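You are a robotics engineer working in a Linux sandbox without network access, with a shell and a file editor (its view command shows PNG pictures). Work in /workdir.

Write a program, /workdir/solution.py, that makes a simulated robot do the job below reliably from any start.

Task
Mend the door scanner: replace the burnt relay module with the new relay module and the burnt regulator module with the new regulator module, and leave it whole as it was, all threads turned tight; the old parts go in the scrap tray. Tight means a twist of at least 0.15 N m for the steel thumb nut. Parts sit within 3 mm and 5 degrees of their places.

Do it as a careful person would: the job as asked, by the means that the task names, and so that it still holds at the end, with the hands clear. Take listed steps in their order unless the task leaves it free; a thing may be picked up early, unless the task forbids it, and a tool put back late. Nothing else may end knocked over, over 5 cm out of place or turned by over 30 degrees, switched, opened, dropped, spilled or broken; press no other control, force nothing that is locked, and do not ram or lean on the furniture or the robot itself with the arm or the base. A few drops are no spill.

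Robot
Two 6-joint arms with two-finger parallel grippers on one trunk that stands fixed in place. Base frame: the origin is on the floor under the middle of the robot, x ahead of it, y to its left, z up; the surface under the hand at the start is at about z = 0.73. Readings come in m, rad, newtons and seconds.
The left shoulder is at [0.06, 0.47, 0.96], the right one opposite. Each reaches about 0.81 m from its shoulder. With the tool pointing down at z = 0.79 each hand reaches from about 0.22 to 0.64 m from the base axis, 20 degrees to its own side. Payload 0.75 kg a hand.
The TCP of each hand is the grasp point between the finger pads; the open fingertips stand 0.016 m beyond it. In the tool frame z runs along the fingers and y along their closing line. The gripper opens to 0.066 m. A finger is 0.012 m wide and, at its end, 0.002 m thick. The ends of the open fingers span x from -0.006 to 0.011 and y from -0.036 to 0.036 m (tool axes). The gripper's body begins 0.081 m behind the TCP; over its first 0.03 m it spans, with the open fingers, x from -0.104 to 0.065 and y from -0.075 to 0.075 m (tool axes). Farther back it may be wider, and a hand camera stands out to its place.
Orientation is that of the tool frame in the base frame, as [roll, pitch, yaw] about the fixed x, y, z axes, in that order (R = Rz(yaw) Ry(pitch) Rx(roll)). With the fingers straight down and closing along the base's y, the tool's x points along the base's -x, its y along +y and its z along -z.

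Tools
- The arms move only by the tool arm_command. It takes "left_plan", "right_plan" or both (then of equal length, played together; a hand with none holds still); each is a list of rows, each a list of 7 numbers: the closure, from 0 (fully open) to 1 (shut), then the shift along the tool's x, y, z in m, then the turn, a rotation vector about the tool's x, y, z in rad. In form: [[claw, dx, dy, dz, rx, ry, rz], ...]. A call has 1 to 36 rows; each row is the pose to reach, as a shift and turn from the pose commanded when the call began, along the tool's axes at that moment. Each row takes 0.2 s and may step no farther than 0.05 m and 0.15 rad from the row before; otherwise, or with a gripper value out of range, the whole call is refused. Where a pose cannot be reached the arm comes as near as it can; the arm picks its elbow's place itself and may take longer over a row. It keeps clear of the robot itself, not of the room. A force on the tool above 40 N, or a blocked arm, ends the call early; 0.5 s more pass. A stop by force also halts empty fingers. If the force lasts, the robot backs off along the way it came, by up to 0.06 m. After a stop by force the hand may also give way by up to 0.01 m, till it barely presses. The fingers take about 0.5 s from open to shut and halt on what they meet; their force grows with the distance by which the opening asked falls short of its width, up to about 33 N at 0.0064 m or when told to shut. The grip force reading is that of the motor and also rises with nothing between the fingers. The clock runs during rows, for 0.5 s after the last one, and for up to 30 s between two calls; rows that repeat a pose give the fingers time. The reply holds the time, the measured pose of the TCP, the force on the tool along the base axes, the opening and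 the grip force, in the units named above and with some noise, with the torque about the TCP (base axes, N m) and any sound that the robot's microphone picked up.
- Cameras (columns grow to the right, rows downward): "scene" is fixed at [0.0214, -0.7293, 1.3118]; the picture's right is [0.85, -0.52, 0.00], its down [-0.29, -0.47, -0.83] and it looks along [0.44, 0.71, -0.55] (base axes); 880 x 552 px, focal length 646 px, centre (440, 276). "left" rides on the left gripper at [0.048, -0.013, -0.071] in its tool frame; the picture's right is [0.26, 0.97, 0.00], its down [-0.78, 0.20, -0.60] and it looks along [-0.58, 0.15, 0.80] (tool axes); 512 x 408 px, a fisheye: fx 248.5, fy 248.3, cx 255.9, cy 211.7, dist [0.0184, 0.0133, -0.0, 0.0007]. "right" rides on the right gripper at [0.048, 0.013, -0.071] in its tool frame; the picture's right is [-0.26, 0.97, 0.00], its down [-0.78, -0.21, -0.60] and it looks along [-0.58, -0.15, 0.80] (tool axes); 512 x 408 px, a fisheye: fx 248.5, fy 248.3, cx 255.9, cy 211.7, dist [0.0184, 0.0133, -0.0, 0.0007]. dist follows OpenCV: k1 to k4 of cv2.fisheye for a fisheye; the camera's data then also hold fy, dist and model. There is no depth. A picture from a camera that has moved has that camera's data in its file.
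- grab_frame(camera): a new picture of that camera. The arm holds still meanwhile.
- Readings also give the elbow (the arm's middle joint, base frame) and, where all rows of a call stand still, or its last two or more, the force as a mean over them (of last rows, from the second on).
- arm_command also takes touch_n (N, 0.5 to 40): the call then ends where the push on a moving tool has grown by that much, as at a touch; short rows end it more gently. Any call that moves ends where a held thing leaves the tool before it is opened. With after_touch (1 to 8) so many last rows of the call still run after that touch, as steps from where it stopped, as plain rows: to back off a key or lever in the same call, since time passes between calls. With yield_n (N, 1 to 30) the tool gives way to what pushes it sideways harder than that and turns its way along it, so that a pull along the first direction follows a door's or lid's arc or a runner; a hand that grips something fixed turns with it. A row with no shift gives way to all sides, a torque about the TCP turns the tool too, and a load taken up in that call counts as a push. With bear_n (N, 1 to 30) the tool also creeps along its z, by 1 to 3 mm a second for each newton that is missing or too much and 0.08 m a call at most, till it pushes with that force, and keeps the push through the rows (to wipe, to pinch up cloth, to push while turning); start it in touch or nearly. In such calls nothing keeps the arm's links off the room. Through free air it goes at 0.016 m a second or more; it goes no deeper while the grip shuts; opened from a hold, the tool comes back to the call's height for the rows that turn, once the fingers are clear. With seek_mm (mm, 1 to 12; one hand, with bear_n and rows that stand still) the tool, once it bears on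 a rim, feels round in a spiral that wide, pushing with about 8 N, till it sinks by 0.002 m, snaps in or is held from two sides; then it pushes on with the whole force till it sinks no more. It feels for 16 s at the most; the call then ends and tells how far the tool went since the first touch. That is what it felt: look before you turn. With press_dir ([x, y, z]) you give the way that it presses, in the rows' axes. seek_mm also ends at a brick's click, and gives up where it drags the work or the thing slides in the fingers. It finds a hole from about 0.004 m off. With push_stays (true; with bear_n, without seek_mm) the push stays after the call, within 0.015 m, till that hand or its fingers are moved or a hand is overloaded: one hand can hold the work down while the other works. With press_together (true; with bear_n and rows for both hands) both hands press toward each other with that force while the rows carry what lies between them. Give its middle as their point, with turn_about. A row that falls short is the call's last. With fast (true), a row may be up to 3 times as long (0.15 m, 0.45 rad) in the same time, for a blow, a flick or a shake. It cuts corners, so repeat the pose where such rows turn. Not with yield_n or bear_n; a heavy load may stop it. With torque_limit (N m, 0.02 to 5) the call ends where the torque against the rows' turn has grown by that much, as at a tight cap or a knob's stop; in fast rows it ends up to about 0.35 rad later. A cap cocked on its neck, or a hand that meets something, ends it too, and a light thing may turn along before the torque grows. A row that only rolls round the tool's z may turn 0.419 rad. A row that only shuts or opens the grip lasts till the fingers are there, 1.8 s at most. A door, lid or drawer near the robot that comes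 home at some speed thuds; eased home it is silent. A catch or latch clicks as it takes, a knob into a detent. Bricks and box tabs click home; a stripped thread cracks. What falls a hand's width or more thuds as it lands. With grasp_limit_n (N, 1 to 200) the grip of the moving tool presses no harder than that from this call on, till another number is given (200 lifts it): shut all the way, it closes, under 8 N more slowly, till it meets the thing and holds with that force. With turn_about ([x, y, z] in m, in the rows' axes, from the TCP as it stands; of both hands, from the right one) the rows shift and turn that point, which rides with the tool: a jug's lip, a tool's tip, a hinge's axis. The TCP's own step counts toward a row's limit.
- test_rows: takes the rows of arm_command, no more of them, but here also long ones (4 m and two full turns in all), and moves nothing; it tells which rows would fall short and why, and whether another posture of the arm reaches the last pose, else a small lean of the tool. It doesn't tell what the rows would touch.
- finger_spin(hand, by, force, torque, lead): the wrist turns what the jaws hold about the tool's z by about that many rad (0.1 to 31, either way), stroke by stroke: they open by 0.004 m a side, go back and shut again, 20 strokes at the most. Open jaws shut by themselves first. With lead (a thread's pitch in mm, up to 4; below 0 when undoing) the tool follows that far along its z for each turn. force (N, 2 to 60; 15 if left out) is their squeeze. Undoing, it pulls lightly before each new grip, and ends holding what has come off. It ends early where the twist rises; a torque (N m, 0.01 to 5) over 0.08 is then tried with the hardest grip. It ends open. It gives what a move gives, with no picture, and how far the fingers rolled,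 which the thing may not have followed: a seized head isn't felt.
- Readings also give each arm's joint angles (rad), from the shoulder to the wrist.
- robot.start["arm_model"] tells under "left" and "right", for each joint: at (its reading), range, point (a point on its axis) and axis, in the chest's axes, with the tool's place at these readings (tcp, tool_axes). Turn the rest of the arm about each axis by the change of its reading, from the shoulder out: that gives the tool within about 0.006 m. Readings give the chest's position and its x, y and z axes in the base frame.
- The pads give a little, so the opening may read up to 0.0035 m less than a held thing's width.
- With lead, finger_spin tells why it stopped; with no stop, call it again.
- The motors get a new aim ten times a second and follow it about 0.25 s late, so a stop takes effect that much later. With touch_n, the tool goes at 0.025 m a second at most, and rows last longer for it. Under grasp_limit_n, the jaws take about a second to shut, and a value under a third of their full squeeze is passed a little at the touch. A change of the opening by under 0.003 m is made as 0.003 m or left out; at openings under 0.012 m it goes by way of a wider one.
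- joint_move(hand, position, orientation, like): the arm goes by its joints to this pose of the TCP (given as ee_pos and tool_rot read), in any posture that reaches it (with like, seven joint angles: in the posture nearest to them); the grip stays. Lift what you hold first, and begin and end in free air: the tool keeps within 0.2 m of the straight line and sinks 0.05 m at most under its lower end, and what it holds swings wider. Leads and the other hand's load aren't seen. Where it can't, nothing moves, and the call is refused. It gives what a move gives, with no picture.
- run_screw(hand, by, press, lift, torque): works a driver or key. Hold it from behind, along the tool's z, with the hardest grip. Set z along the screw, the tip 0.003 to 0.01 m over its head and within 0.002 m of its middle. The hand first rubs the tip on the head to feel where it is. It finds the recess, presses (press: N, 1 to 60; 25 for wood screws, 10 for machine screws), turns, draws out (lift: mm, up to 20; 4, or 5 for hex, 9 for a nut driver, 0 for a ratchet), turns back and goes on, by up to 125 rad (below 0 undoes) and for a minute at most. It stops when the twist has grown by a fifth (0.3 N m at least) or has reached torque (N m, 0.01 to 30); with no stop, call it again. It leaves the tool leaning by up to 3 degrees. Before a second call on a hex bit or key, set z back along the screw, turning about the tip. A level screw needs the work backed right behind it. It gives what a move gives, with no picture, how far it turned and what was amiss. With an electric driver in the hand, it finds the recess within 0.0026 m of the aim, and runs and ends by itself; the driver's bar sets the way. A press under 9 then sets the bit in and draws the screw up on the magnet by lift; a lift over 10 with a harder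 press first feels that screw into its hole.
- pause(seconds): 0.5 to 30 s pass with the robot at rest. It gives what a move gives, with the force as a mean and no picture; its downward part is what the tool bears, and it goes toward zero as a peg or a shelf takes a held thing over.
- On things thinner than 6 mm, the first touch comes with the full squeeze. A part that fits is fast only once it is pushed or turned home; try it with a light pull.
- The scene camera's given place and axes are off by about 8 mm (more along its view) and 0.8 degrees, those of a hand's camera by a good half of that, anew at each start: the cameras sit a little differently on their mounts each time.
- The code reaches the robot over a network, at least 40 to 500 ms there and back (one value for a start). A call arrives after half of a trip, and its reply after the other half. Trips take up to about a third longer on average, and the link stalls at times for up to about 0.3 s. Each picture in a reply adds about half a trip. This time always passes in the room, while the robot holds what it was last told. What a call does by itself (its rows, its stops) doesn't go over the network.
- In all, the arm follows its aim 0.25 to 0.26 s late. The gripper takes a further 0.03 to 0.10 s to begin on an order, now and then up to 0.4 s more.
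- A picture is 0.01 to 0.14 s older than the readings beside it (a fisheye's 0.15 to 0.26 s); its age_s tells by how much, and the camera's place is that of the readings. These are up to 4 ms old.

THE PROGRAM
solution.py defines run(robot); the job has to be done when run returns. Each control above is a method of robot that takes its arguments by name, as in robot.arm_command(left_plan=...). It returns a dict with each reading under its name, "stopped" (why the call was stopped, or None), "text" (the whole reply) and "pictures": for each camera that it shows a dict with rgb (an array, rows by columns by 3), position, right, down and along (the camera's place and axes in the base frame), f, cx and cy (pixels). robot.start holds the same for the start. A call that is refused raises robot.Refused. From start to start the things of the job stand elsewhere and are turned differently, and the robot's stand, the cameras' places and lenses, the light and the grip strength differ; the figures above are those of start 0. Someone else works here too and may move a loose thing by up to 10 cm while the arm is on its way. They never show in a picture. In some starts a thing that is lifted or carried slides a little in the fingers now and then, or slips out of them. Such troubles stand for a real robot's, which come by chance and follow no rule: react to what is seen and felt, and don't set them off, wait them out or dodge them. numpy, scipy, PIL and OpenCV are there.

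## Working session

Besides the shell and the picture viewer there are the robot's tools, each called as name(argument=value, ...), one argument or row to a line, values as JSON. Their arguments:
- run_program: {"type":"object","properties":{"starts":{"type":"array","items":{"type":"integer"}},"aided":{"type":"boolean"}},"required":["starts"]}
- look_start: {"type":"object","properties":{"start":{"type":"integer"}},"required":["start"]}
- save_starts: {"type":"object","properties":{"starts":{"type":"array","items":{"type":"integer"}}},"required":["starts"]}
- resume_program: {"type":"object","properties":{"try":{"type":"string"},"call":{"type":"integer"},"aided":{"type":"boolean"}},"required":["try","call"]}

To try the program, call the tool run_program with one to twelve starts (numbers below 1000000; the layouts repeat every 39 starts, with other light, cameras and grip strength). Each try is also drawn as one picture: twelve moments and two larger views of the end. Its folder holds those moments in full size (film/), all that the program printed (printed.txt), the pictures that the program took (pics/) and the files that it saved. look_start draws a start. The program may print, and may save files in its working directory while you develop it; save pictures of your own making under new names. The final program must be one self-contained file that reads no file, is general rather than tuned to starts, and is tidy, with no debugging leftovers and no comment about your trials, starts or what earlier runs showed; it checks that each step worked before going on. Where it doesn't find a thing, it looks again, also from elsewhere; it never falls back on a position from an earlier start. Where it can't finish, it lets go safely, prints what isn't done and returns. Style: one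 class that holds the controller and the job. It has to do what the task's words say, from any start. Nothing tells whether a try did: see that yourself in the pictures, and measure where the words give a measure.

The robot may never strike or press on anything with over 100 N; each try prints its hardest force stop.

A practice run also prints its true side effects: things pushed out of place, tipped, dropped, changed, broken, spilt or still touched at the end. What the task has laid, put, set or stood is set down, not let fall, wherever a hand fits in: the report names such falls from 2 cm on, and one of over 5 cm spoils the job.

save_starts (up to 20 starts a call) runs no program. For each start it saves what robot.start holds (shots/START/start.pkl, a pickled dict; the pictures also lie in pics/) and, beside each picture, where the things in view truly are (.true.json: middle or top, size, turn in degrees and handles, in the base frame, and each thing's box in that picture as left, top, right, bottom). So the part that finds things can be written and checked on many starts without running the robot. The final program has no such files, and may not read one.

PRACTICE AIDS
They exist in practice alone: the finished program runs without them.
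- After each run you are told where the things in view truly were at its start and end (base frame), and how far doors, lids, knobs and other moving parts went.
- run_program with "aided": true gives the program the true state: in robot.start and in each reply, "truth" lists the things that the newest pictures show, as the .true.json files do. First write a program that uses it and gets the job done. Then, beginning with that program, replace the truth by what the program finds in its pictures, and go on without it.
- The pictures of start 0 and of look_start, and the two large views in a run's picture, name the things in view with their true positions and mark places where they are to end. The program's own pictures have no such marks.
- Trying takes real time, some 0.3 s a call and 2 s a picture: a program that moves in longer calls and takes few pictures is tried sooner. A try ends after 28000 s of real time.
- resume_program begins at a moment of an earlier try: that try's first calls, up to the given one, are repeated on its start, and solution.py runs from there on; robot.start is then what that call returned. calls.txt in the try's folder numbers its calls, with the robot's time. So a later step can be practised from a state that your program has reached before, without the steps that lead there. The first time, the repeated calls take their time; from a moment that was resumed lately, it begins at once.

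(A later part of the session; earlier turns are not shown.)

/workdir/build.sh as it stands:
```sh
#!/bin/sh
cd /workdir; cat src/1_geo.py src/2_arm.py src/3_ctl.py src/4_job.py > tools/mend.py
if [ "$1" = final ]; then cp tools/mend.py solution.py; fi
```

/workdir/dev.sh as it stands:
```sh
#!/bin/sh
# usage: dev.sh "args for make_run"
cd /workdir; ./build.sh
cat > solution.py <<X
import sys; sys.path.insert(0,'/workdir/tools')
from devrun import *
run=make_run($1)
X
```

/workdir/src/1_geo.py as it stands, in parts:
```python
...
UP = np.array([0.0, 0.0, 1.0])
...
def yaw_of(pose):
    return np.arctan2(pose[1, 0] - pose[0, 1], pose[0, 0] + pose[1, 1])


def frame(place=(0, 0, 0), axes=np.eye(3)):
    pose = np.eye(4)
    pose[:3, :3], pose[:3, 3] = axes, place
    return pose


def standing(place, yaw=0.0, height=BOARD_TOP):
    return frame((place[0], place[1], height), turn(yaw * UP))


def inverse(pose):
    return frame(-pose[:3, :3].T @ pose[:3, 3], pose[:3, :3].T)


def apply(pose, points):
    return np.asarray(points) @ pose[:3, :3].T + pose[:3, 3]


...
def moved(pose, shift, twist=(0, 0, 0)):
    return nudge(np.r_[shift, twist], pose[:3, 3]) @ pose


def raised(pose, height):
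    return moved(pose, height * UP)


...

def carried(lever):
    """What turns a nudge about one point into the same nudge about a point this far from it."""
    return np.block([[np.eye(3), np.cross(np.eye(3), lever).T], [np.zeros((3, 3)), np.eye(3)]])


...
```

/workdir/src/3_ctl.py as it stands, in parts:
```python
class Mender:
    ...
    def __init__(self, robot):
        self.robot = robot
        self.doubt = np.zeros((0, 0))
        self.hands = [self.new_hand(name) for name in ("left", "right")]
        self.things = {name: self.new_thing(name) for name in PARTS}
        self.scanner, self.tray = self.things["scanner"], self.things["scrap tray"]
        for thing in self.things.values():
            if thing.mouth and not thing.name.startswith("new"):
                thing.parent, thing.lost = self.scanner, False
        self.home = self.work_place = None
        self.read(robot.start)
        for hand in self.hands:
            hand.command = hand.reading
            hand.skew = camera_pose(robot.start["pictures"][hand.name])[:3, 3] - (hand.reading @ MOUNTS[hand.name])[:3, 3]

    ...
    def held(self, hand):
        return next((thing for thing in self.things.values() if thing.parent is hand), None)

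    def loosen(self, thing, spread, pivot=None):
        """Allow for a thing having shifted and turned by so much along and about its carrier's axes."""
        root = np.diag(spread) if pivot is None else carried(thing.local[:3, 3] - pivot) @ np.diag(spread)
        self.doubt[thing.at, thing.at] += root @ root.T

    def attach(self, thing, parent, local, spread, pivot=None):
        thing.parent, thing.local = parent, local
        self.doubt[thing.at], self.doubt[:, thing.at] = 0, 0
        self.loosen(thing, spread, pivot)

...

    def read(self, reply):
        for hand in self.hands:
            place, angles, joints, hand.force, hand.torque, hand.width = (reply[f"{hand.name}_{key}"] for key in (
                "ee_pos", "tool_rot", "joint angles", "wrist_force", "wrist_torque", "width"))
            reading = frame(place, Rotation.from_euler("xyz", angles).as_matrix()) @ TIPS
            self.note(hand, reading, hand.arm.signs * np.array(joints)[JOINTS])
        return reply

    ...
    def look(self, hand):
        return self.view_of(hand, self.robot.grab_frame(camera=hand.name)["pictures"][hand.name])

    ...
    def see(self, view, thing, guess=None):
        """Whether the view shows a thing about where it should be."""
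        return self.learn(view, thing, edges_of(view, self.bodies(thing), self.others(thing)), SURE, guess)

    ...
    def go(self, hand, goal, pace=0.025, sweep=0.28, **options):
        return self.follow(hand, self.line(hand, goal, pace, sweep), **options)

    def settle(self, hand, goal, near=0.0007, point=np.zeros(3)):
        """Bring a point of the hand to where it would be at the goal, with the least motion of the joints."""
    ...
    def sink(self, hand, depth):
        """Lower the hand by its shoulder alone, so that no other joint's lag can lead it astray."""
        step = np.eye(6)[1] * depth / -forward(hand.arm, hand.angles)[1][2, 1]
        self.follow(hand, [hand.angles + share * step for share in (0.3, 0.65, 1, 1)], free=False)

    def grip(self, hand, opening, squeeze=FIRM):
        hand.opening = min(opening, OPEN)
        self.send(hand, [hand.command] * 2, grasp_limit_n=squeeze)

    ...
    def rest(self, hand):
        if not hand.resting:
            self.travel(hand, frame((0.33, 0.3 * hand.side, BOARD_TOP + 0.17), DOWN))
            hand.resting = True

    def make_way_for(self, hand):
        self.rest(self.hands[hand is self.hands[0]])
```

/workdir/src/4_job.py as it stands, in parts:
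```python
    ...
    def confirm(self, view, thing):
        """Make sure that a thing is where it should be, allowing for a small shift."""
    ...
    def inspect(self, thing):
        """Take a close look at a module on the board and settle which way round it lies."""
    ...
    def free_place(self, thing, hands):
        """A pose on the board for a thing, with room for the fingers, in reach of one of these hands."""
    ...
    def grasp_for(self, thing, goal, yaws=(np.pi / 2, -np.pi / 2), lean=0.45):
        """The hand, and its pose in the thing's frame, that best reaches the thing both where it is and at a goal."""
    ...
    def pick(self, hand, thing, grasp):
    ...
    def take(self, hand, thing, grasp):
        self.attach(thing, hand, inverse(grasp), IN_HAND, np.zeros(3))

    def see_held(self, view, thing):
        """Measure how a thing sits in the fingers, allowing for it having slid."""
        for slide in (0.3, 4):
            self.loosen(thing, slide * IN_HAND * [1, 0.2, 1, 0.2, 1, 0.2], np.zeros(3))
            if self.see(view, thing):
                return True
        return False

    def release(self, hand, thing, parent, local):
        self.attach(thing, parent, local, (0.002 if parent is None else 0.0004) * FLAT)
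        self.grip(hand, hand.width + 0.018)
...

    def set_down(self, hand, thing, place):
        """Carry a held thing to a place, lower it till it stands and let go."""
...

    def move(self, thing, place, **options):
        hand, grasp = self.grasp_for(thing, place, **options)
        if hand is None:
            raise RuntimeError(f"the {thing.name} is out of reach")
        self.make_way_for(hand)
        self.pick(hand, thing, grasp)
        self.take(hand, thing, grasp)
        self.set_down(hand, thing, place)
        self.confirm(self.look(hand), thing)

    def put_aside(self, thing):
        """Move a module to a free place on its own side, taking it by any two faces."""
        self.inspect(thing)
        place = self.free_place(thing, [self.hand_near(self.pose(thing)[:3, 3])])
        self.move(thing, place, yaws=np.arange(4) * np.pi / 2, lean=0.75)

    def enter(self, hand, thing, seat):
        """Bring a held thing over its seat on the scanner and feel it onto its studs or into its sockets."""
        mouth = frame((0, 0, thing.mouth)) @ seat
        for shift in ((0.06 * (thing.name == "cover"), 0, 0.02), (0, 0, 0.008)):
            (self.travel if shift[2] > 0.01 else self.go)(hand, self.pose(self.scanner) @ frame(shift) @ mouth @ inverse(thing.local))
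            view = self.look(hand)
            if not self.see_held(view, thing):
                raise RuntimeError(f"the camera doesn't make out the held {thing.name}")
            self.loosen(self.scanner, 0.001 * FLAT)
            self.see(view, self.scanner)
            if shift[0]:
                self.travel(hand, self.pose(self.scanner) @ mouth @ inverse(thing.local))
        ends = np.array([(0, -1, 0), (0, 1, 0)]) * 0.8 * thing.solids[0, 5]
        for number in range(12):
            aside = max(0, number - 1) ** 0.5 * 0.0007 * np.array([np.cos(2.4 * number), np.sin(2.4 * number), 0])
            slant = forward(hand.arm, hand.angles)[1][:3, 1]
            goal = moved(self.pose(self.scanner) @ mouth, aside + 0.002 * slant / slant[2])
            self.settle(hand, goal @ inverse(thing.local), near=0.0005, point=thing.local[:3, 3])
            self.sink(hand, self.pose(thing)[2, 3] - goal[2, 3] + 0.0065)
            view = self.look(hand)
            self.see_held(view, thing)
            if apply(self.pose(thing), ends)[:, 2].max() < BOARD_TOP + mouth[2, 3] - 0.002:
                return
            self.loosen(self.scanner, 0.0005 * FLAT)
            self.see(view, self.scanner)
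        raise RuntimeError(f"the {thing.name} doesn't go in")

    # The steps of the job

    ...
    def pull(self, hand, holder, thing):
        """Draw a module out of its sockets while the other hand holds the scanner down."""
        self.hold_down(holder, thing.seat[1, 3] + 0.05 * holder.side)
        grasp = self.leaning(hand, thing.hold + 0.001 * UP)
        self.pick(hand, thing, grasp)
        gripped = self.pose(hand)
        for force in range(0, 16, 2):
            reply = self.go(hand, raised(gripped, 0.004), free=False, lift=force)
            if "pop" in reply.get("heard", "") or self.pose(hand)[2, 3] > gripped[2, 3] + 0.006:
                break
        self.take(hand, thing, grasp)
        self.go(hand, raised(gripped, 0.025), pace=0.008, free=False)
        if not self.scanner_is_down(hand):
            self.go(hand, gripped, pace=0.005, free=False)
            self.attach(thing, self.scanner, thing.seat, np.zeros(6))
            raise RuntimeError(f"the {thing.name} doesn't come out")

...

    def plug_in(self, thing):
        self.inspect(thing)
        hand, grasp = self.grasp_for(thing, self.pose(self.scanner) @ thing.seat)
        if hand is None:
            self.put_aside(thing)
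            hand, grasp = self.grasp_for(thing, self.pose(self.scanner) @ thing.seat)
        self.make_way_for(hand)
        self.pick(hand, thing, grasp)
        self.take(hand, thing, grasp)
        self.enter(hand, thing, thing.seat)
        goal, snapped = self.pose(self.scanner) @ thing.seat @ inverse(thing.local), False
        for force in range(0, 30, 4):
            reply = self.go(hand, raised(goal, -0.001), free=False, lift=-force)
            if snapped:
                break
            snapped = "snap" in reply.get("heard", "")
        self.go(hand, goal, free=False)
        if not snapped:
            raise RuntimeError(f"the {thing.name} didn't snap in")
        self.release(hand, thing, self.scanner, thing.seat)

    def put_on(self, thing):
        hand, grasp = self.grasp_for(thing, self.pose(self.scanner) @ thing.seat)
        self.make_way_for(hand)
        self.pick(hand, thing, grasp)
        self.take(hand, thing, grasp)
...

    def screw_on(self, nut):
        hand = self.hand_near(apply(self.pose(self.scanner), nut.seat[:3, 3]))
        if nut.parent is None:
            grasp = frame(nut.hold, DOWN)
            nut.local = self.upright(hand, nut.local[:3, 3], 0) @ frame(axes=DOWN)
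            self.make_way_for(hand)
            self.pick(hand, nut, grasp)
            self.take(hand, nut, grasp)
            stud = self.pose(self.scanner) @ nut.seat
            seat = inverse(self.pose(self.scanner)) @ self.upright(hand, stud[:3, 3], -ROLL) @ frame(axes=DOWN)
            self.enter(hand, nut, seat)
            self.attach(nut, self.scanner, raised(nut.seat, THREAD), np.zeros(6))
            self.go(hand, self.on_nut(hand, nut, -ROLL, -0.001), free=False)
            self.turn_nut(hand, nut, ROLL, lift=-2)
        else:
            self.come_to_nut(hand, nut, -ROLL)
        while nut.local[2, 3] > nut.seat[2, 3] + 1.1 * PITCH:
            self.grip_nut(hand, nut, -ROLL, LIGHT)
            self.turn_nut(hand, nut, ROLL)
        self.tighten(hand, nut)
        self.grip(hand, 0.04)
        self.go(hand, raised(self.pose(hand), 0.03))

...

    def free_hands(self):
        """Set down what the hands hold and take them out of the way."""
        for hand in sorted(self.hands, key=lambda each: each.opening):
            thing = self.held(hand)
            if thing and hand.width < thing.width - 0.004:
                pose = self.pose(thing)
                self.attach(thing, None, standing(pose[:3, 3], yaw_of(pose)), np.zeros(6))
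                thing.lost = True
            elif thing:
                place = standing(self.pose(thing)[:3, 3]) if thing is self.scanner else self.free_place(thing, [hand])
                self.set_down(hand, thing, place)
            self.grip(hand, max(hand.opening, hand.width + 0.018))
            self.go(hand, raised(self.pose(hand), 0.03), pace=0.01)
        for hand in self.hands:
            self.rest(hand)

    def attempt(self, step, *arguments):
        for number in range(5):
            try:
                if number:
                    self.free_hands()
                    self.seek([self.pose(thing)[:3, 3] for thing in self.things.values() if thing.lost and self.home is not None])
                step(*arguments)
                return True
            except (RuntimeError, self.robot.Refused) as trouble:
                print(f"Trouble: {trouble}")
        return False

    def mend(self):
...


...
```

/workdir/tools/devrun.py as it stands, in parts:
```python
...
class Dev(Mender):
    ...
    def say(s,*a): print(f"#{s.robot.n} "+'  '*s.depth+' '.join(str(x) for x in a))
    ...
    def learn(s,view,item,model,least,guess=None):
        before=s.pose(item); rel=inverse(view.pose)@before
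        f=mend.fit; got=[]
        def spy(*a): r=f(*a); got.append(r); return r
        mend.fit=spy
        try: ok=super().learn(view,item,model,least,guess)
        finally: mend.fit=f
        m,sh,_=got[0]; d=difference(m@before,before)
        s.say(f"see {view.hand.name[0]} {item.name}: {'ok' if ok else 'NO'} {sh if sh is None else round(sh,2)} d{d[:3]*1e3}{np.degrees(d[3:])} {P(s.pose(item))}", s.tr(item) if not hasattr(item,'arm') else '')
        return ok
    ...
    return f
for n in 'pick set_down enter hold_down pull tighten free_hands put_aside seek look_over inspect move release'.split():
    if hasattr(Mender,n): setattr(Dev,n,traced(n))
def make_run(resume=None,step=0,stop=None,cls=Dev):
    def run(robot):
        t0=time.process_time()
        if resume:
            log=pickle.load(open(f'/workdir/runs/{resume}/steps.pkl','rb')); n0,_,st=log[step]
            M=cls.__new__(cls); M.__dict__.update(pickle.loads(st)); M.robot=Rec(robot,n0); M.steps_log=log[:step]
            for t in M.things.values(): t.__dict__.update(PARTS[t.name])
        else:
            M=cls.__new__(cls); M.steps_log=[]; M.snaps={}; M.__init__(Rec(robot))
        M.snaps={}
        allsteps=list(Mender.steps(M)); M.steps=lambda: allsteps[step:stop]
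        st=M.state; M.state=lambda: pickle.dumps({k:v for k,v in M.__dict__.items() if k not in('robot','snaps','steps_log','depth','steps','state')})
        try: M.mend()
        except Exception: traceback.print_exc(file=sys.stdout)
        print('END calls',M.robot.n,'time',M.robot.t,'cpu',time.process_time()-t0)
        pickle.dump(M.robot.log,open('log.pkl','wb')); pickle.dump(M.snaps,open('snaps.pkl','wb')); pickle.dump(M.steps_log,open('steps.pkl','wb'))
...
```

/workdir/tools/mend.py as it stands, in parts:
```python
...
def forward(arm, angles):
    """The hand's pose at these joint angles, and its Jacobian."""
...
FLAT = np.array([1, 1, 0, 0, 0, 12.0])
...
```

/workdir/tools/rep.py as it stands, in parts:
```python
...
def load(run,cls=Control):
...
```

```bash
cd /workdir; cat runs/024*/printed.txt | cut -c1-170
```

```text
#446 ===== STEP 12 plug_in ['new regulator'] t=683
#446 inspect new regulator 
#446   look_over left [0.3 0.2 0.7] 0.07 0 
#449   match new regulator 0.91 (339.6,181.9,0.0|-143.3,t0.2)
#449   match new regulator 0.71 (339.6,181.9,0.1|36.8,t0.3)
#449 pick left new regulator (2.1,3.1,-728.3|90.0,t8.6) 
#462   grip l 0 () -> 13.7
(0, 0) 3 above [ 0.2  0.1 10.3] [-0.1 -0.1 -0.1] err[0.6 0.9 1.3] dyaw 
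     sunk  [ 0.7 -0.5  8.5] [-0.2 -0.2 -0. ] err[1.1 0.5 1.5] dyaw 
     f  5  [ 0.7 -0.7  8.2] [-0.  -0.1 -0. ] err[1.4 0.2 1.2] dyaw  [-2.6, 7.3, 12.1]
     f 10  [ 0.6 -0.6  8.1] [-0.  -0.2 -0. ] err[1.1 0.1 1.1] dyaw  [0.6, 0.9, 20.6]
     wiggl [-0.   0.1  2.5] [0.6 0.1 0.1] err[ 0.5 -0.   1.5] dy [-4.8, 7.2, 7.0] (376.1,-0.1,0.0|-1.2,t0.0)
(1, 0) 7 above [ 2.   0.2 10.9] [ 0.1 -0.1  0.1] err[0.6 0.1 0.9] dyaw 
     sunk  [1.  0.6 8.5] [ 0.3  0.1 -0. ] err[0.6 0.6 0.5] dyaw 
     f  5  [0.5 0.2 7.7] [0.  0.  0.1] err[1.  0.5 0.7] dyaw  [-2.6, 4.8, 11.2]
     f 10  [0.4 0.1 7.7] [-0.   0.1  0.1] err[1.  0.4 0.7] dyaw  [-5.5, 9.3, 14.9]
     wiggl [-0.4  0.6  2. ] [-0.   0.1  0. ] err[0.6 0.8 1. ] dyaw  [-2.9, 3.8, 6.6] (374.7,2.2,0.0|-1.3,t0.0)
(-1, 0) 3 above [-1.  -0.5 10.9] [0.2 0.1 0. ] err[0.8 0.3 0.9] dyaw 
     sunk  [-1.1  0.1  8.6] [0.3 0.  0.1] err[0.8 0.8 0.6] dyaw 
     f  5  [-0.2  0.1  2.2] [ 0.1 -0.2  0.1] err[0.6 0.9 0.2] dyaw  [0.7, -1.4, 3.7]
     f 10  [-0.5  0.7  2. ] [ 0.3 -0.2 -0.2] err[ 0.7  0.5 -0. ] dy [5.2, -6.6, -0.9]
     wiggl [-0.4  0.2  1.7] [ 0.2  0.3 -0.1] err[ 1.1 -0.   0.7] dy [-4.0, 7.7, 6.7] (373.0,4.8,0.0|-1.2,t0.0)
(0, 1) 7 above [ 1.6 -1.3 12.9] [-0.5 -0.2  0.2] err[1.1 0.7 0.9] dyaw 
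     sunk  [ 1.5 -0.8  8.6] [-0.3 -0.2  0.2] err[0.8 0.3 0.6] dyaw 
     f  5  [-0.1  0.2  2.9] [-0.4 -0.2  0.1] err[ 1.2  0.5 -0.1] dy [3.4, -4.8, 4.9]
     f 10  [-0.2  0.1  1.8] [-0.4 -0.2 -0. ] err[1.1 0.5 0.8] dyaw  [-0.3, -0.7, 7.5]
     wiggl [-0.5  1.   1.9] [ 0.5  0.2 -0.1] err[1.2 0.5 0.9] dyaw  [-4.0, 6.5, 7.1] (371.2,7.7,0.0|-1.1,t0.0)
(0, -1) 4 above [ 0.4 -1.4 10.3] [ 0.1 -0.   0.2] err[1.  0.8 0.3] dyaw 
     sunk  [ 0.2 -1.1  8.2] [ 0.3 -0.   0.2] err[0.8 0.3 0.2] dyaw 
     f  5  [ 0.3 -1.2  8.1] [ 0.2 -0.2  0.3] err[0.8 0.3 0.1] dyaw  [1.4, -1.9, 15.1]
     f 10  [ 0.4 -0.6  7.5] [0.2 0.  0.3] err[1.  0.8 0.5] dyaw  [-0.6, 1.9, 16.4]
     wiggl [-0.5  0.6  1.7] [ 0.5  0.3 -0.3] err[1.3 0.9 0.7] dyaw  [-3.4, 6.6, 6.8] (369.3,10.5,0.0|-1.1,t0.0)
(0, 0) 7 above [-0.2 -0.8 11.3] [ 0.2 -0.2 -0.3] err[0.6 0.  0.3] dyaw 
     sunk  [-0.4 -0.1  7.6] [ 0.4 -0.  -0.2] err[1.4 0.7 0.6] dyaw 
     f  5  [-0.3  0.2  2.7] [ 0.1  0.3 -0.3] err[0.4 0.3 0.7] dyaw  [0.5, -3.2, 3.1]
     f 10  [-0.3  0.3  2.4] [ 0.2  0.2 -0.3] err[0.4 0.4 0.4] dyaw  [6.2, -8.9, -1.7]
     wiggl [-0.7  0.8  2. ] [ 0.2  0.2 -0.2] err[1.1 0.2 0.9] dyaw  [0.0, 0.8, 5.8] (367.2,13.4,0.0|-1.2,t0.0)
(1.5, 0) 1 above [ 2.  -0.3 10.9] [-0.2  0.2  0.1] err[1.5 0.9 0.9] dyaw 
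     sunk  [ 1.8 -0.3  8.8] [0.  0.3 0.1] err[1.4 1.  0.8] dyaw 
     f  5  [-0.3  0.2  2.4] [ 0.4  0.1 -0.3] err[1.  0.6 0.4] dyaw  [2.6, -2.6, 3.5]
     f 10  [-0.3  0.2  1.6] [ 0.2  0.3 -0.2] err[1.  0.6 0.6] dyaw  [6.0, -11.1, -1.4]
     wiggl [-0.6  0.6  1.5] [ 0.   0.1 -0.1] err[1.  1.  0.5] dyaw  [-3.8, 4.9, 5.3] (366.1,15.4,0.0|-1.2,t0.0)
(-1.5, 0) 6 above [-1.7 -0.8 10.7] [ 0.  -0.1  0.1] err[1.2 1.1 0.7] dyaw 
     sunk  [-1.8 -0.9  8.6] [0.2 0.  0.2] err[ 1.1  0.  -0.4] dy
     f  5  [-0.2  0.1  1.8] [0.2 0.  0.2] err[ 0.6 -0.  -0.2] dy [1.2, -2.0, 3.5]
     f 10  [-0.1  0.2  1.8] [ 0.3 -0.  -0.1] err[0.8 0.1 0.8] dyaw  [5.2, -7.0, 0.8]
     wiggl [-0.8  1.   2.5] [ 0.3  0.3 -0.1] err[1.1 0.4 0.5] dyaw  [-1.2, 2.4, -1.9] (364.4,18.4,0.0|-1.1,t0.0)
(0, 1.5) 4 above [ 0.7  1.6 10.9] [-0.2  0.1  0. ] err[0.9 1.  0.9] dyaw 
     sunk  [1.1 1.6 8.8] [-0.1 -0.  -0. ] err[1.2 0.9 0.8] dyaw 
     f  5  [0.9 0.6 7.9] [-0.  -0.  -0.1] err[1.2 0.8 0.9] dyaw  [-4.4, 8.0, 9.8]
     f 10  [0.7 0.5 7.7] [ 0.  -0.1 -0.1] err[1.  0.6 0.7] dyaw  [-0.1, -0.1, 14.3]
     wiggl [-0.7  1.1  2.9] [ 0.4  0.2 -0.1] err[ 0.6  1.  -0.1] dy [0.7, -2.6, -2.4] (362.9,20.9,0.0|-1.1,t0.0)
(0, -1.5) 4 above [-0.1 -1.8 10.4] [ 0.  0. -0.] err[ 0.6 -0.   0.4] dy
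     sunk  [ 1.1 -2.7  9. ] [ 0.2 -0.  -0.1] err[0.7 0.3 0. ] dyaw 
     f  5  [ 1.3 -2.9  8.9] [ 0.1 -0.1 -0.1] err[0.8 0.1 0.9] dyaw  [-0.3, 1.3, 15.2]
     f 10  [ 1.4 -3.   9. ] [ 0.  -0.2 -0.1] err[ 1.1 -0.   1. ] dy [1.5, -2.1, 18.3]
     wiggl [-0.3  0.1  1.9] [ 0.6  0.1 -0.2] err[1.3 0.1 0.9] dyaw  [-2.9, 5.6, 5.5] (362.1,22.1,0.0|-1.1,t0.0)
(0, 0) 3 above [-0.1 -0.1 11.4] [ 0.  -0.1  0.3] err[1.2 0.2 0.4] dyaw 
     sunk  [-0.2  0.9  8.3] [ 0.3 -0.1  0.3] err[1.1 0.2 0.3] dyaw 
     f  5  [-0.2  0.3  2.8] [ 0.3 -0.2 -0.3] err[1.  0.8 0.8] dyaw  [0.6, -1.4, 3.2]
     f 10  [-0.3  0.3  2.2] [ 0.1  0.  -0.3] err[0.9 1.  0.2] dyaw  [3.2, -5.7, -1.2]
     wiggl [-0.5  0.6  3.2] [ 0.4  0.3 -0.2] err[1.3 1.1 0.2] dyaw  [-1.8, 1.2, -2.7] (361.3,23.5,0.0|-1.2,t0.0)
#690 ===== STEP 13 f [] t=913
#690 free_hands 
#690   set_down left new regulator (375.4,201.8,0.0|0.0,t0.0) 
#698     release left new regulator None (375.8,201.5,0.0|-0.4,t0.0) 
#699       grip l 32 () -> 31.7
#701   grip l 50 () -> 49.7
#703   grip r 50 () -> 49.7
The scanner is mended.
END calls 706 time 939.5 cpu 15.18108521
```

```bash
cd /workdir; python3 - <<'E'
p='src/4_job.py'; s=open(p).read()
def sub(a,b,new):
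    global s
    i=s.index(a); j=s.index(b,i); s=s[:i]+new+s[j:]
sub("    def move(self, thing, place","    def put_aside",'''    def fetch(self, thing, goal, **options):
        """Take a thing with the hand that can bring it to a goal."""
        hand, grasp = self.grasp_for(thing, goal, **options)
        if hand is None:
            raise RuntimeError(f"the {thing.name} is out of reach")
        self.make_way_for(hand)
        self.pick(hand, thing, grasp)
        self.take(hand, thing, grasp)
        return hand

    def move(self, thing, place, **options):
        hand = self.fetch(thing, place, **options)
        self.set_down(hand, thing, place)
        self.confirm(self.look(hand), thing)

''')
sub("    def enter(self","    # The steps of the job",'''    def fetch_for_seat(self, thing):
        if self.grasp_for(thing, self.pose(self.scanner) @ thing.seat)[0] is None:
            self.put_aside(thing)
        return self.fetch(thing, self.pose(self.scanner) @ thing.seat)

    def review(self, hand, thing, shift=0.0005):
        """Measure where a held thing and the scanner are now, and return the thing's pose on the scanner."""
        view = self.look(hand)
        if not self.see_held(view, thing):
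            raise RuntimeError(f"the camera doesn't make out the held {thing.name}")
        self.loosen(self.scanner, shift * FLAT)
        self.see(view, self.scanner)
        return inverse(self.pose(self.scanner)) @ self.pose(thing)

    def line_up(self, hand, thing, mouth):
        """Bring a held thing just over a pose on the scanner; one that hides the scanner stops short of it for a look."""
        short = 0.06 if thing.width > 0.04 else 0
        for shift in ((-short, 0, 0.02), (0, 0, 0.008)):
            goal = self.pose(self.scanner) @ frame(shift) @ mouth @ inverse(thing.local)
            (self.travel if shift[2] > 0.01 else self.go)(hand, goal)
            self.review(hand, thing, 0.001)

    def hover(self, hand, thing, goal):
        """Hold a thing where a turn of the shoulder alone would lower it to a goal."""
        slant = forward(hand.arm, hand.angles)[1][:3, 1]
        self.settle(hand, moved(goal, 0.002 * slant / slant[2]) @ inverse(thing.local), near=0.0005, point=thing.local[:3, 3])

    def slip_on(self, hand, thing, seat):
        """Feel a held thing onto the studs, lifting it between tries."""
        mouth = raised(seat, thing.mouth)
        ends = np.array([(0, -1, 0), (0, 1, 0)]) * 0.8 * thing.solids[0, 5]
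        self.line_up(hand, thing, mouth)
        for aside in spiral(12, 0.0007):
            goal = moved(self.pose(self.scanner) @ mouth, aside)
            self.hover(hand, thing, goal)
            self.sink(hand, self.pose(thing)[2, 3] - goal[2, 3] + 0.0045)
            if apply(self.review(hand, thing), ends)[:, 2].max() < mouth[2, 3] - 0.002:
                return
        raise RuntimeError(f"the {thing.name} doesn't go on")

    def wiggle_in(self, hand, thing):
        """Rub a held module lightly over its sockets till it sinks into them."""
        mouth = raised(thing.seat, thing.mouth)
        self.line_up(hand, thing, mouth)
        for _ in range(4):
            goal = self.pose(self.scanner) @ mouth
            self.hover(hand, thing, goal)
            self.sink(hand, 0.005)
            for aside in spiral(9, 0.001):
                self.go(hand, moved(goal, aside - 0.003 * UP) @ inverse(thing.local), free=False, lift=-6)
                if self.pose(thing)[2, 3] < goal[2, 3] - 0.003:
                    break
            if self.review(hand, thing, 0.001)[2, 3] < mouth[2, 3] - 0.002:
                return
        raise RuntimeError(f"the {thing.name} doesn't go in")

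''')
sub("    def plug_in(self","    def screw_on",'''    def plug_in(self, thing):
        self.inspect(thing)
        hand = self.fetch_for_seat(thing)
        self.sounds = ""
        self.wiggle_in(hand, thing)
        goal = self.pose(self.scanner) @ thing.seat @ inverse(thing.local)
        for force in range(8, 30, 4):
            snapped = "snap" in self.sounds
            self.go(hand, raised(goal, -0.001), free=False, lift=-force)
            if snapped:
                break
        self.go(hand, goal, free=False)
        if "snap" not in self.sounds:
            raise RuntimeError(f"the {thing.name} didn't snap in")
        self.release(hand, thing, self.scanner, thing.seat)

    def put_on(self, thing):
        hand = self.fetch_for_seat(thing)
        self.slip_on(hand, thing, thing.seat)
        self.go(hand, raised(self.pose(self.scanner) @ thing.seat, -0.001) @ inverse(thing.local), pace=0.005, free=False)
        if self.review(hand, thing)[2, 3] > thing.seat[2, 3] + 0.003:
            raise RuntimeError(f"the {thing.name} sticks on the studs")
        self.release(hand, thing, self.scanner, thing.seat)

''')
s=s.replace("self.enter(hand, nut, seat)","self.slip_on(hand, nut, seat)")
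s=s.replace('''        for force in range(0, 16, 2):
            reply = self.go(hand, raised(gripped, 0.004), free=False, lift=force)
            if "pop" in reply.get("heard", "") or''','''        self.sounds = ""
        for force in range(0, 16, 2):
            self.go(hand, raised(gripped, 0.004), free=False, lift=force)
            if "pop" in self.sounds or''')
sub("    def free_hands","    def attempt",'''    def free_hands(self):
        """Set down what the hands hold and take them out of the way."""
        for hand in sorted((each for each in self.hands if not each.resting), key=lambda each: each.opening):
            thing = self.held(hand)
            if thing and hand.width > thing.width - 0.004:
                place = standing(self.pose(thing)[:3, 3]) if thing is self.scanner else self.free_place(thing, [hand])
                self.set_down(hand, thing, place)
            elif thing:
                pose = self.pose(thing)
                self.attach(thing, None, standing(pose[:3, 3], yaw_of(pose)), np.zeros(6))
                thing.lost = True
            self.grip(hand, max(hand.opening, hand.width + 0.018 * (hand.opening == 0)))
            self.go(hand, raised(self.pose(hand), 0.02), pace=0.01)
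        for hand in self.hands:
            self.rest(hand)

''')
open(p,'w').write(s)
p='src/3_ctl.py'; s=open(p).read()
s=s.replace("        self.home = self.work_place = None\n","        self.home = self.work_place = None\n        self.sounds = \"\"\n")
s=s.replace("    def read(self, reply):\n","    def read(self, reply):\n        self.sounds += reply.get(\"heard\", \"\")\n")
open(p,'w').write(s)
p='src/1_geo.py'; s=open(p).read()
s=s.replace('''def carried(lever):''','''def spiral(count, gap):
    """Level shifts that begin with none and spread evenly outward."""
    numbers = np.arange(count)
    return gap * np.sqrt(numbers)[:, None] * np.c_[np.cos(2.4 * numbers), np.sin(2.4 * numbers), 0 * numbers]


def carried(lever):''')
open(p,'w').write(s)
p='tools/devrun.py'; s=open(p).read()
s=s.replace("'pick set_down enter ","'pick set_down slip_on wiggle_in ")
s=s.replace('''        s.say(f"see {view.hand.name[0]}''','''        if not(ok and hasattr(item,'arm')): s.say(f"see {view.hand.name[0]}''')
s=s.replace('''        print('END calls\'''','''        print('\\n'*3+' '*1500); print('SUMMARY',*M.troubles,sep='\\n'); print('END calls\'''')
s=s.replace('''        M.snaps={}
        allsteps''','''        M.snaps={}; M.troubles=[]
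        def pr(*a): print(*a); M.troubles.append(f'#{M.robot.n} '+' '.join(map(str,a))[:150])
        mend.print=pr
        allsteps''').replace("'steps','state')","'steps','state','troubles')")
s=s.replace("except Exception: traceback.print_exc(file=sys.stdout)","except Exception: M.troubles.append(traceback.format_exc()[-700:])")
s=s.replace("print('\\n'*3+' '*1500); print('SUMMARY'","sys.stdout.flush(); sys.stdout=out; print('SUMMARY'").replace("        t0=time.process_time()\n","        t0=time.process_time(); out=sys.stdout; sys.stdout=open('trace.txt','w')\n")
open(p,'w').write(s)
E
grep -n "heard" runs/023_start2/printed.txt | head -2; python3 -c "
import pickle
L=pickle.load(open('runs/023_start2/log.pkl','rb')); print(repr(L[399][2]['heard']))"; ./dev.sh ""
```

```text
'snap'
```

run_program(
  starts=[0,4,14,23],
  aided=true,
)

```text
start 0: the program ran to its end; ended at 537 s after 303 calls; force stops 0; side effects: none; picture: runs/025_start0/film.png
truly, at the start (base frame, m): scanner cover middle [0.418, -0.065, 0.774], turned -90.0 degrees; new relay module middle [0.446, 0.095, 0.753], turned -51.0 degrees; new regulator module middle [0.328, 0.154, 0.753], turned -42.0 degrees; steel thumb nut middle [0.419, 0.001, 0.808], turned -90.0 degrees; steel thumb nut middle [0.419, -0.131, 0.808], turned -90.0 degrees; door scrap top [0.329, -0.365, 0.745], turned -90.0 degrees; scrap tray middle [0.329, -0.365, 0.755], turned -90.0 degrees; scanner back plate middle [0.418, -0.065, 0.776], turned -90.0 degrees; grey project board middle [0.406, -0.065, 0.735], turned -90.0 degrees; leaflet middle [0.681, -0.052, 0.863], turned -92.0 degrees
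truly, at the end (base frame, m): scanner cover middle [0.418, -0.065, 0.774], turned -90.0 degrees; new relay module middle [0.273, -0.003, 0.753], turned -87.0 degrees; new regulator module middle [0.38, 0.234, 0.752], turned -27.0 degrees; steel thumb nut middle [0.419, 0.001, 0.808], turned -90.0 degrees; steel thumb nut middle [0.419, -0.131, 0.808], turned -90.0 degrees; door scrap top [0.329, -0.365, 0.745], turned -90.0 degrees; scrap tray middle [0.329, -0.365, 0.755], turned -90.0 degrees; scanner back plate middle [0.418, -0.065, 0.776], turned -90.0 degrees; grey project board middle [0.406, -0.065, 0.735], turned -90.0 degrees; leaflet middle [0.681, -0.052, 0.863], turned -92.0 degrees; blue plug middle [0.424, 0.692, 0.736], turned 90.0 degrees
SUMMARY
#48 Trouble: the new regulator isn't where it was
#110 Trouble: can't find the new regulator
#173 Trouble: can't find the new regulator
#236 Trouble: can't find the new regulator
#299 Trouble: can't find the new regulator
#303 Not done: bring the scanner within reach; calibrate the left arm; calibrate the right arm; take off the left nut; take off the right nut; take off the
END calls 303 time 536.8 cpu 102.53057773

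start 4: the program ran to its end; ended at 1324 s after 706 calls; force stops 8, the hardest at 56 N; side effects: door plate tipped; door plate was pushed out of place; door plate is still touched; door cover is still touched; picture: runs/025_start4/film.png
truly, at the start (base frame, m): scanner cover middle [0.518, 0.085, 0.774], turned -90.0 degrees; new relay module middle [0.358, 0.172, 0.753], turned -166.0 degrees; new regulator module middle [0.384, 0.42, 0.753], turned -19.0 degrees; steel thumb nut middle [0.518, 0.151, 0.808], turned -90.0 degrees; steel thumb nut middle [0.518, 0.019, 0.808], turned -90.0 degrees; door scrap top [0.429, -0.215, 0.745], turned -90.0 degrees; scrap tray middle [0.429, -0.215, 0.755], turned -90.0 degrees; scanner back plate middle [0.518, 0.085, 0.776], turned -90.0 degrees; grey project board middle [0.506, 0.085, 0.735], turned -90.0 degrees
truly, at the end (base frame, m): module clamp middle [0.483, 0.017, 0.768], turned -91.0 degrees; coil board middle [0.503, 0.017, 0.762], turned -91.0 degrees; scanner cover middle [0.509, 0.153, 0.789], turned -91.0 degrees; new relay module middle [0.48, 0.045, 0.77], turned -93.0 degrees; new regulator module middle [0.477, -0.012, 0.771], turned -91.0 degrees; steel thumb nut middle [0.384, 0.245, 0.748], turned 165.0 degrees; steel thumb nut middle [0.485, -0.09, 0.748], turned 143.0 degrees; burnt relay module middle [0.433, -0.182, 0.757], turned -91.0 degrees; burnt regulator module middle [0.432, -0.246, 0.757], turned -90.0 degrees; door scrap top [0.428, -0.215, 0.745], turned -90.0 degrees; grey project board middle [0.506, 0.085, 0.735], turned -90.0 degrees; scanner back plate middle [0.49, 0.017, 0.766], turned -91.0 degrees; scrap tray middle [0.428, -0.215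, 0.755], turned -90.0 degrees; leaflet middle [0.78, 0.101, 0.863], turned -89.0 degrees
SUMMARY
#556 Trouble: the left hand was stopped: stopped in row 6 (left hand): the force on the tool passed its limit at 40 N (the readings are from after the stop
#592 Trouble: the left hand was stopped: stopped in row 6 (left hand): the force on the tool passed its limit at 40 N (the readings are from after the stop
#633 Trouble: the left hand was stopped: stopped in row 2 (left hand): the arm was blocked; the commanded pose is now the measured one
#671 Trouble: the left hand was stopped: stopped in row 2 (left hand): the force on the tool passed its limit at 40 N (the readings are from after the stop
#679 Trouble: the left hand was stopped: stopped in row 2 (left hand): the arm was blocked; the commanded pose is now the measured one
#684 Trouble: the left hand was stopped: stopped in row 2 (left hand): the force on the tool passed its limit at 54 N (the readings are from after the stop
#687 Trouble: the left hand was stopped: stopped in row 2 (left hand): the force on the tool passed its limit at 56 N (the readings are from after the stop
#690 Trouble: the left hand was stopped: stopped in row 3 (left hand): the force on the tool passed its limit at 40 N (the readings are from after the stop
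#695 Trouble: the left hand was stopped: stopped in row 2 (left hand): the force on the tool passed its limit at 46 N (the readings are from after the stop
#706 Trouble: the left hand was stopped: stopped in row 4 (left hand): the force on the tool passed its limit at 41 N (the readings are from after the stop
#706 Not done: put the cover back; screw the left nut tight; screw the right nut tight; put the scanner back in its place
END calls 706 time 1324.0 cpu 42.332128942000004

start 14: the program ran to its end; ended at 771 s after 472 calls; force stops 6, the hardest at 48 N; side effects: door plate was pushed out of place; door clamp is still touched; picture: runs/025_start14/film.png
truly, at the start (base frame, m): scanner cover middle [0.468, 0.035, 0.774], turned -90.0 degrees; new relay module middle [0.306, 0.126, 0.753], turned 67.0 degrees; new regulator module middle [0.294, 0.31, 0.748], turned 170.0 degrees; steel thumb nut middle [0.468, 0.101, 0.808], turned -90.0 degrees; steel thumb nut middle [0.468, -0.031, 0.808], turned -90.0 degrees; door scrap top [0.379, -0.265, 0.745], turned -90.0 degrees; scrap tray middle [0.379, -0.265, 0.755], turned -90.0 degrees; scanner back plate middle [0.468, 0.035, 0.776], turned -90.0 degrees; grey project board middle [0.456, 0.035, 0.735], turned -90.0 degrees; leaflet middle [0.728, 0.042, 0.863], turned -90.0 degrees
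truly, at the end (base frame, m): module clamp middle [0.332, 0.26, 0.762], turned -89.0 degrees; coil board middle [0.486, -0.101, 0.748], turned -89.0 degrees; scanner cover middle [0.494, 0.106, 0.768], turned -89.0 degrees; new relay module middle [0.373, 0.027, 0.763], turned -89.0 degrees; new regulator module middle [0.294, 0.31, 0.748], turned 170.0 degrees; steel thumb nut middle [0.472, 0.254, 0.748], turned 176.0 degrees; steel thumb nut middle [0.48, -0.231, 0.748], turned 136.0 degrees; burnt relay module middle [0.379, -0.233, 0.757], turned -90.0 degrees; burnt regulator module middle [0.378, -0.298, 0.757], turned -90.0 degrees; door scrap top [0.379, -0.265, 0.745], turned -90.0 degrees; scrap tray middle [0.379, -0.265, 0.755], turned -90.0 degrees; scanner back plate middle [0.374, -0.001, 0.776], turned -89.0 degrees; grey project board middle [0.456, 0.035, 0.735], turned -90.0 degrees; leaflet middle [0.728, 0.042, 0.863], turned -90.0 degrees
SUMMARY
#408 Trouble: the new regulator isn't where it was
#415 Trouble: the new regulator isn't where it was
#430 Trouble: the new regulator isn't where it was
#450 Trouble: the camera doesn't make out the held new regulator
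#454 Trouble: the left hand was stopped: stopped in row 10 (left hand): the force on the tool passed its limit at 41 N (the readings are from after the sto
#457 Trouble: the left hand was stopped: stopped in row 4 (left hand): the force on the tool passed its limit at 44 N (the readings are from after the stop
#460 Trouble: the left hand was stopped: stopped in row 4 (left hand): the force on the tool passed its limit at 46 N (the readings are from after the stop
#464 Trouble: the left hand was stopped: stopped in row 4 (left hand): the force on the tool passed its limit at 42 N (the readings are from after the stop
#468 Trouble: the left hand was stopped: stopped in row 4 (left hand): the force on the tool passed its limit at 47 N (the readings are from after the stop
#472 Trouble: the left hand was stopped: stopped in row 4 (left hand): the force on the tool passed its limit at 48 N (the readings are from after the stop
#472 Not done: plug in the new regulator; put the clamp back; put the coil board back; put the cover back; screw the left nut tight; screw the right nut ti
END calls 472 time 770.8 cpu 42.042929719

start 23: the program ran to its end; ended at 1026 s after 568 calls; force stops 1, the hardest at 47 N; side effects: door plate tipped; door plate was pushed out of place; door cover is still touched; picture: runs/025_start23/film.png
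truly, at the start (base frame, m): scanner cover middle [0.468, -0.065, 0.774], turned -90.0 degrees; new relay module middle [0.554, 0.024, 0.753], turned -155.0 degrees; new regulator module middle [0.439, 0.139, 0.753], turned -171.0 degrees; steel thumb nut middle [0.469, 0.001, 0.808], turned -90.0 degrees; steel thumb nut middle [0.469, -0.131, 0.808], turned -90.0 degrees; door scrap top [0.379, -0.365, 0.745], turned -90.0 degrees; scrap tray middle [0.379, -0.365, 0.755], turned -90.0 degrees; scanner back plate middle [0.468, -0.065, 0.776], turned -90.0 degrees; grey project board middle [0.456, -0.065, 0.735], turned -90.0 degrees; leaflet middle [0.737, -0.065, 0.863], turned -90.0 degrees
truly, at the end (base frame, m): module clamp middle [0.461, -0.051, 0.769], turned -97.0 degrees; coil board middle [0.482, -0.053, 0.763], turned -97.0 degrees; scanner cover middle [0.515, -0.126, 0.788], turned -93.0 degrees; new relay module middle [0.462, -0.022, 0.771], turned -97.0 degrees; new regulator module middle [0.455, -0.079, 0.771], turned -97.0 degrees; steel thumb nut middle [0.43, 0.166, 0.748], turned 168.0 degrees; steel thumb nut middle [0.373, -0.171, 0.748], turned 150.0 degrees; burnt relay module middle [0.377, -0.332, 0.757], turned -90.0 degrees; burnt regulator module middle [0.379, -0.396, 0.757], turned -90.0 degrees; door scrap top [0.378, -0.365, 0.745], turned -90.0 degrees; scanner back plate middle [0.471, -0.051, 0.767], turned -97.0 degrees; grey project board middle [0.456, -0.065, 0.735], turned -90.0 degrees; leaflet middle [0.737, -0.065, 0.863], turned -90.0 degrees; scrap tray middle [0.378, -0.365, 0.755], turned -90.0 degrees; teal t-shirt middle [0.951, -0.168, 0.774], its own corners (two of the hem, then the upper outer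 ends) [[1.045, -0.16, 0.733], [0.941, -0.186, 0.732], [1.032, -0.039, 0.742], [1.02, -0.227, 0.731]], the middle of its top edge [0.841, -0.136, 0.735], 12% lying open
SUMMARY
#553 Trouble: the right hand was stopped: stopped in row 2 (right hand): the force on the tool passed its limit at 47 N (the readings are from after the st
#560 Trouble: the right hand was stopped: stopped in row 2 (right hand): the arm was blocked; the commanded pose is now the measured one
#561 Trouble: the right hand was stopped: stopped in row 4 (right hand): the arm was blocked; the commanded pose is now the measured one
#562 Trouble: the right hand was stopped: stopped in row 4 (right hand): the arm was blocked; the commanded pose is now the measured one
#563 Trouble: the right hand was stopped: stopped in row 4 (right hand): the arm was blocked; the commanded pose is now the measured one
#564 Trouble: the right hand was stopped: stopped in row 4 (right hand): the arm was blocked; the commanded pose is now the measured one
#565 Trouble: the right hand was stopped: stopped in row 4 (right hand): the arm was blocked; the commanded pose is now the measured one
#566 Trouble: the right hand was stopped: stopped in row 4 (right hand): the arm was blocked; the commanded pose is now the measured one
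#567 Trouble: the right hand was stopped: stopped in row 4 (right hand): the arm was blocked; the commanded pose is now the measured one
#568 Trouble: the right hand was stopped: stopped in row 4 (right hand): the arm was blocked; the commanded pose is now the measured one
#568 Not done: put the cover back; screw the left nut tight; screw the right nut tight; put the scanner back in its place
END calls 568 time 1026.1 cpu 32.625353536000006
```

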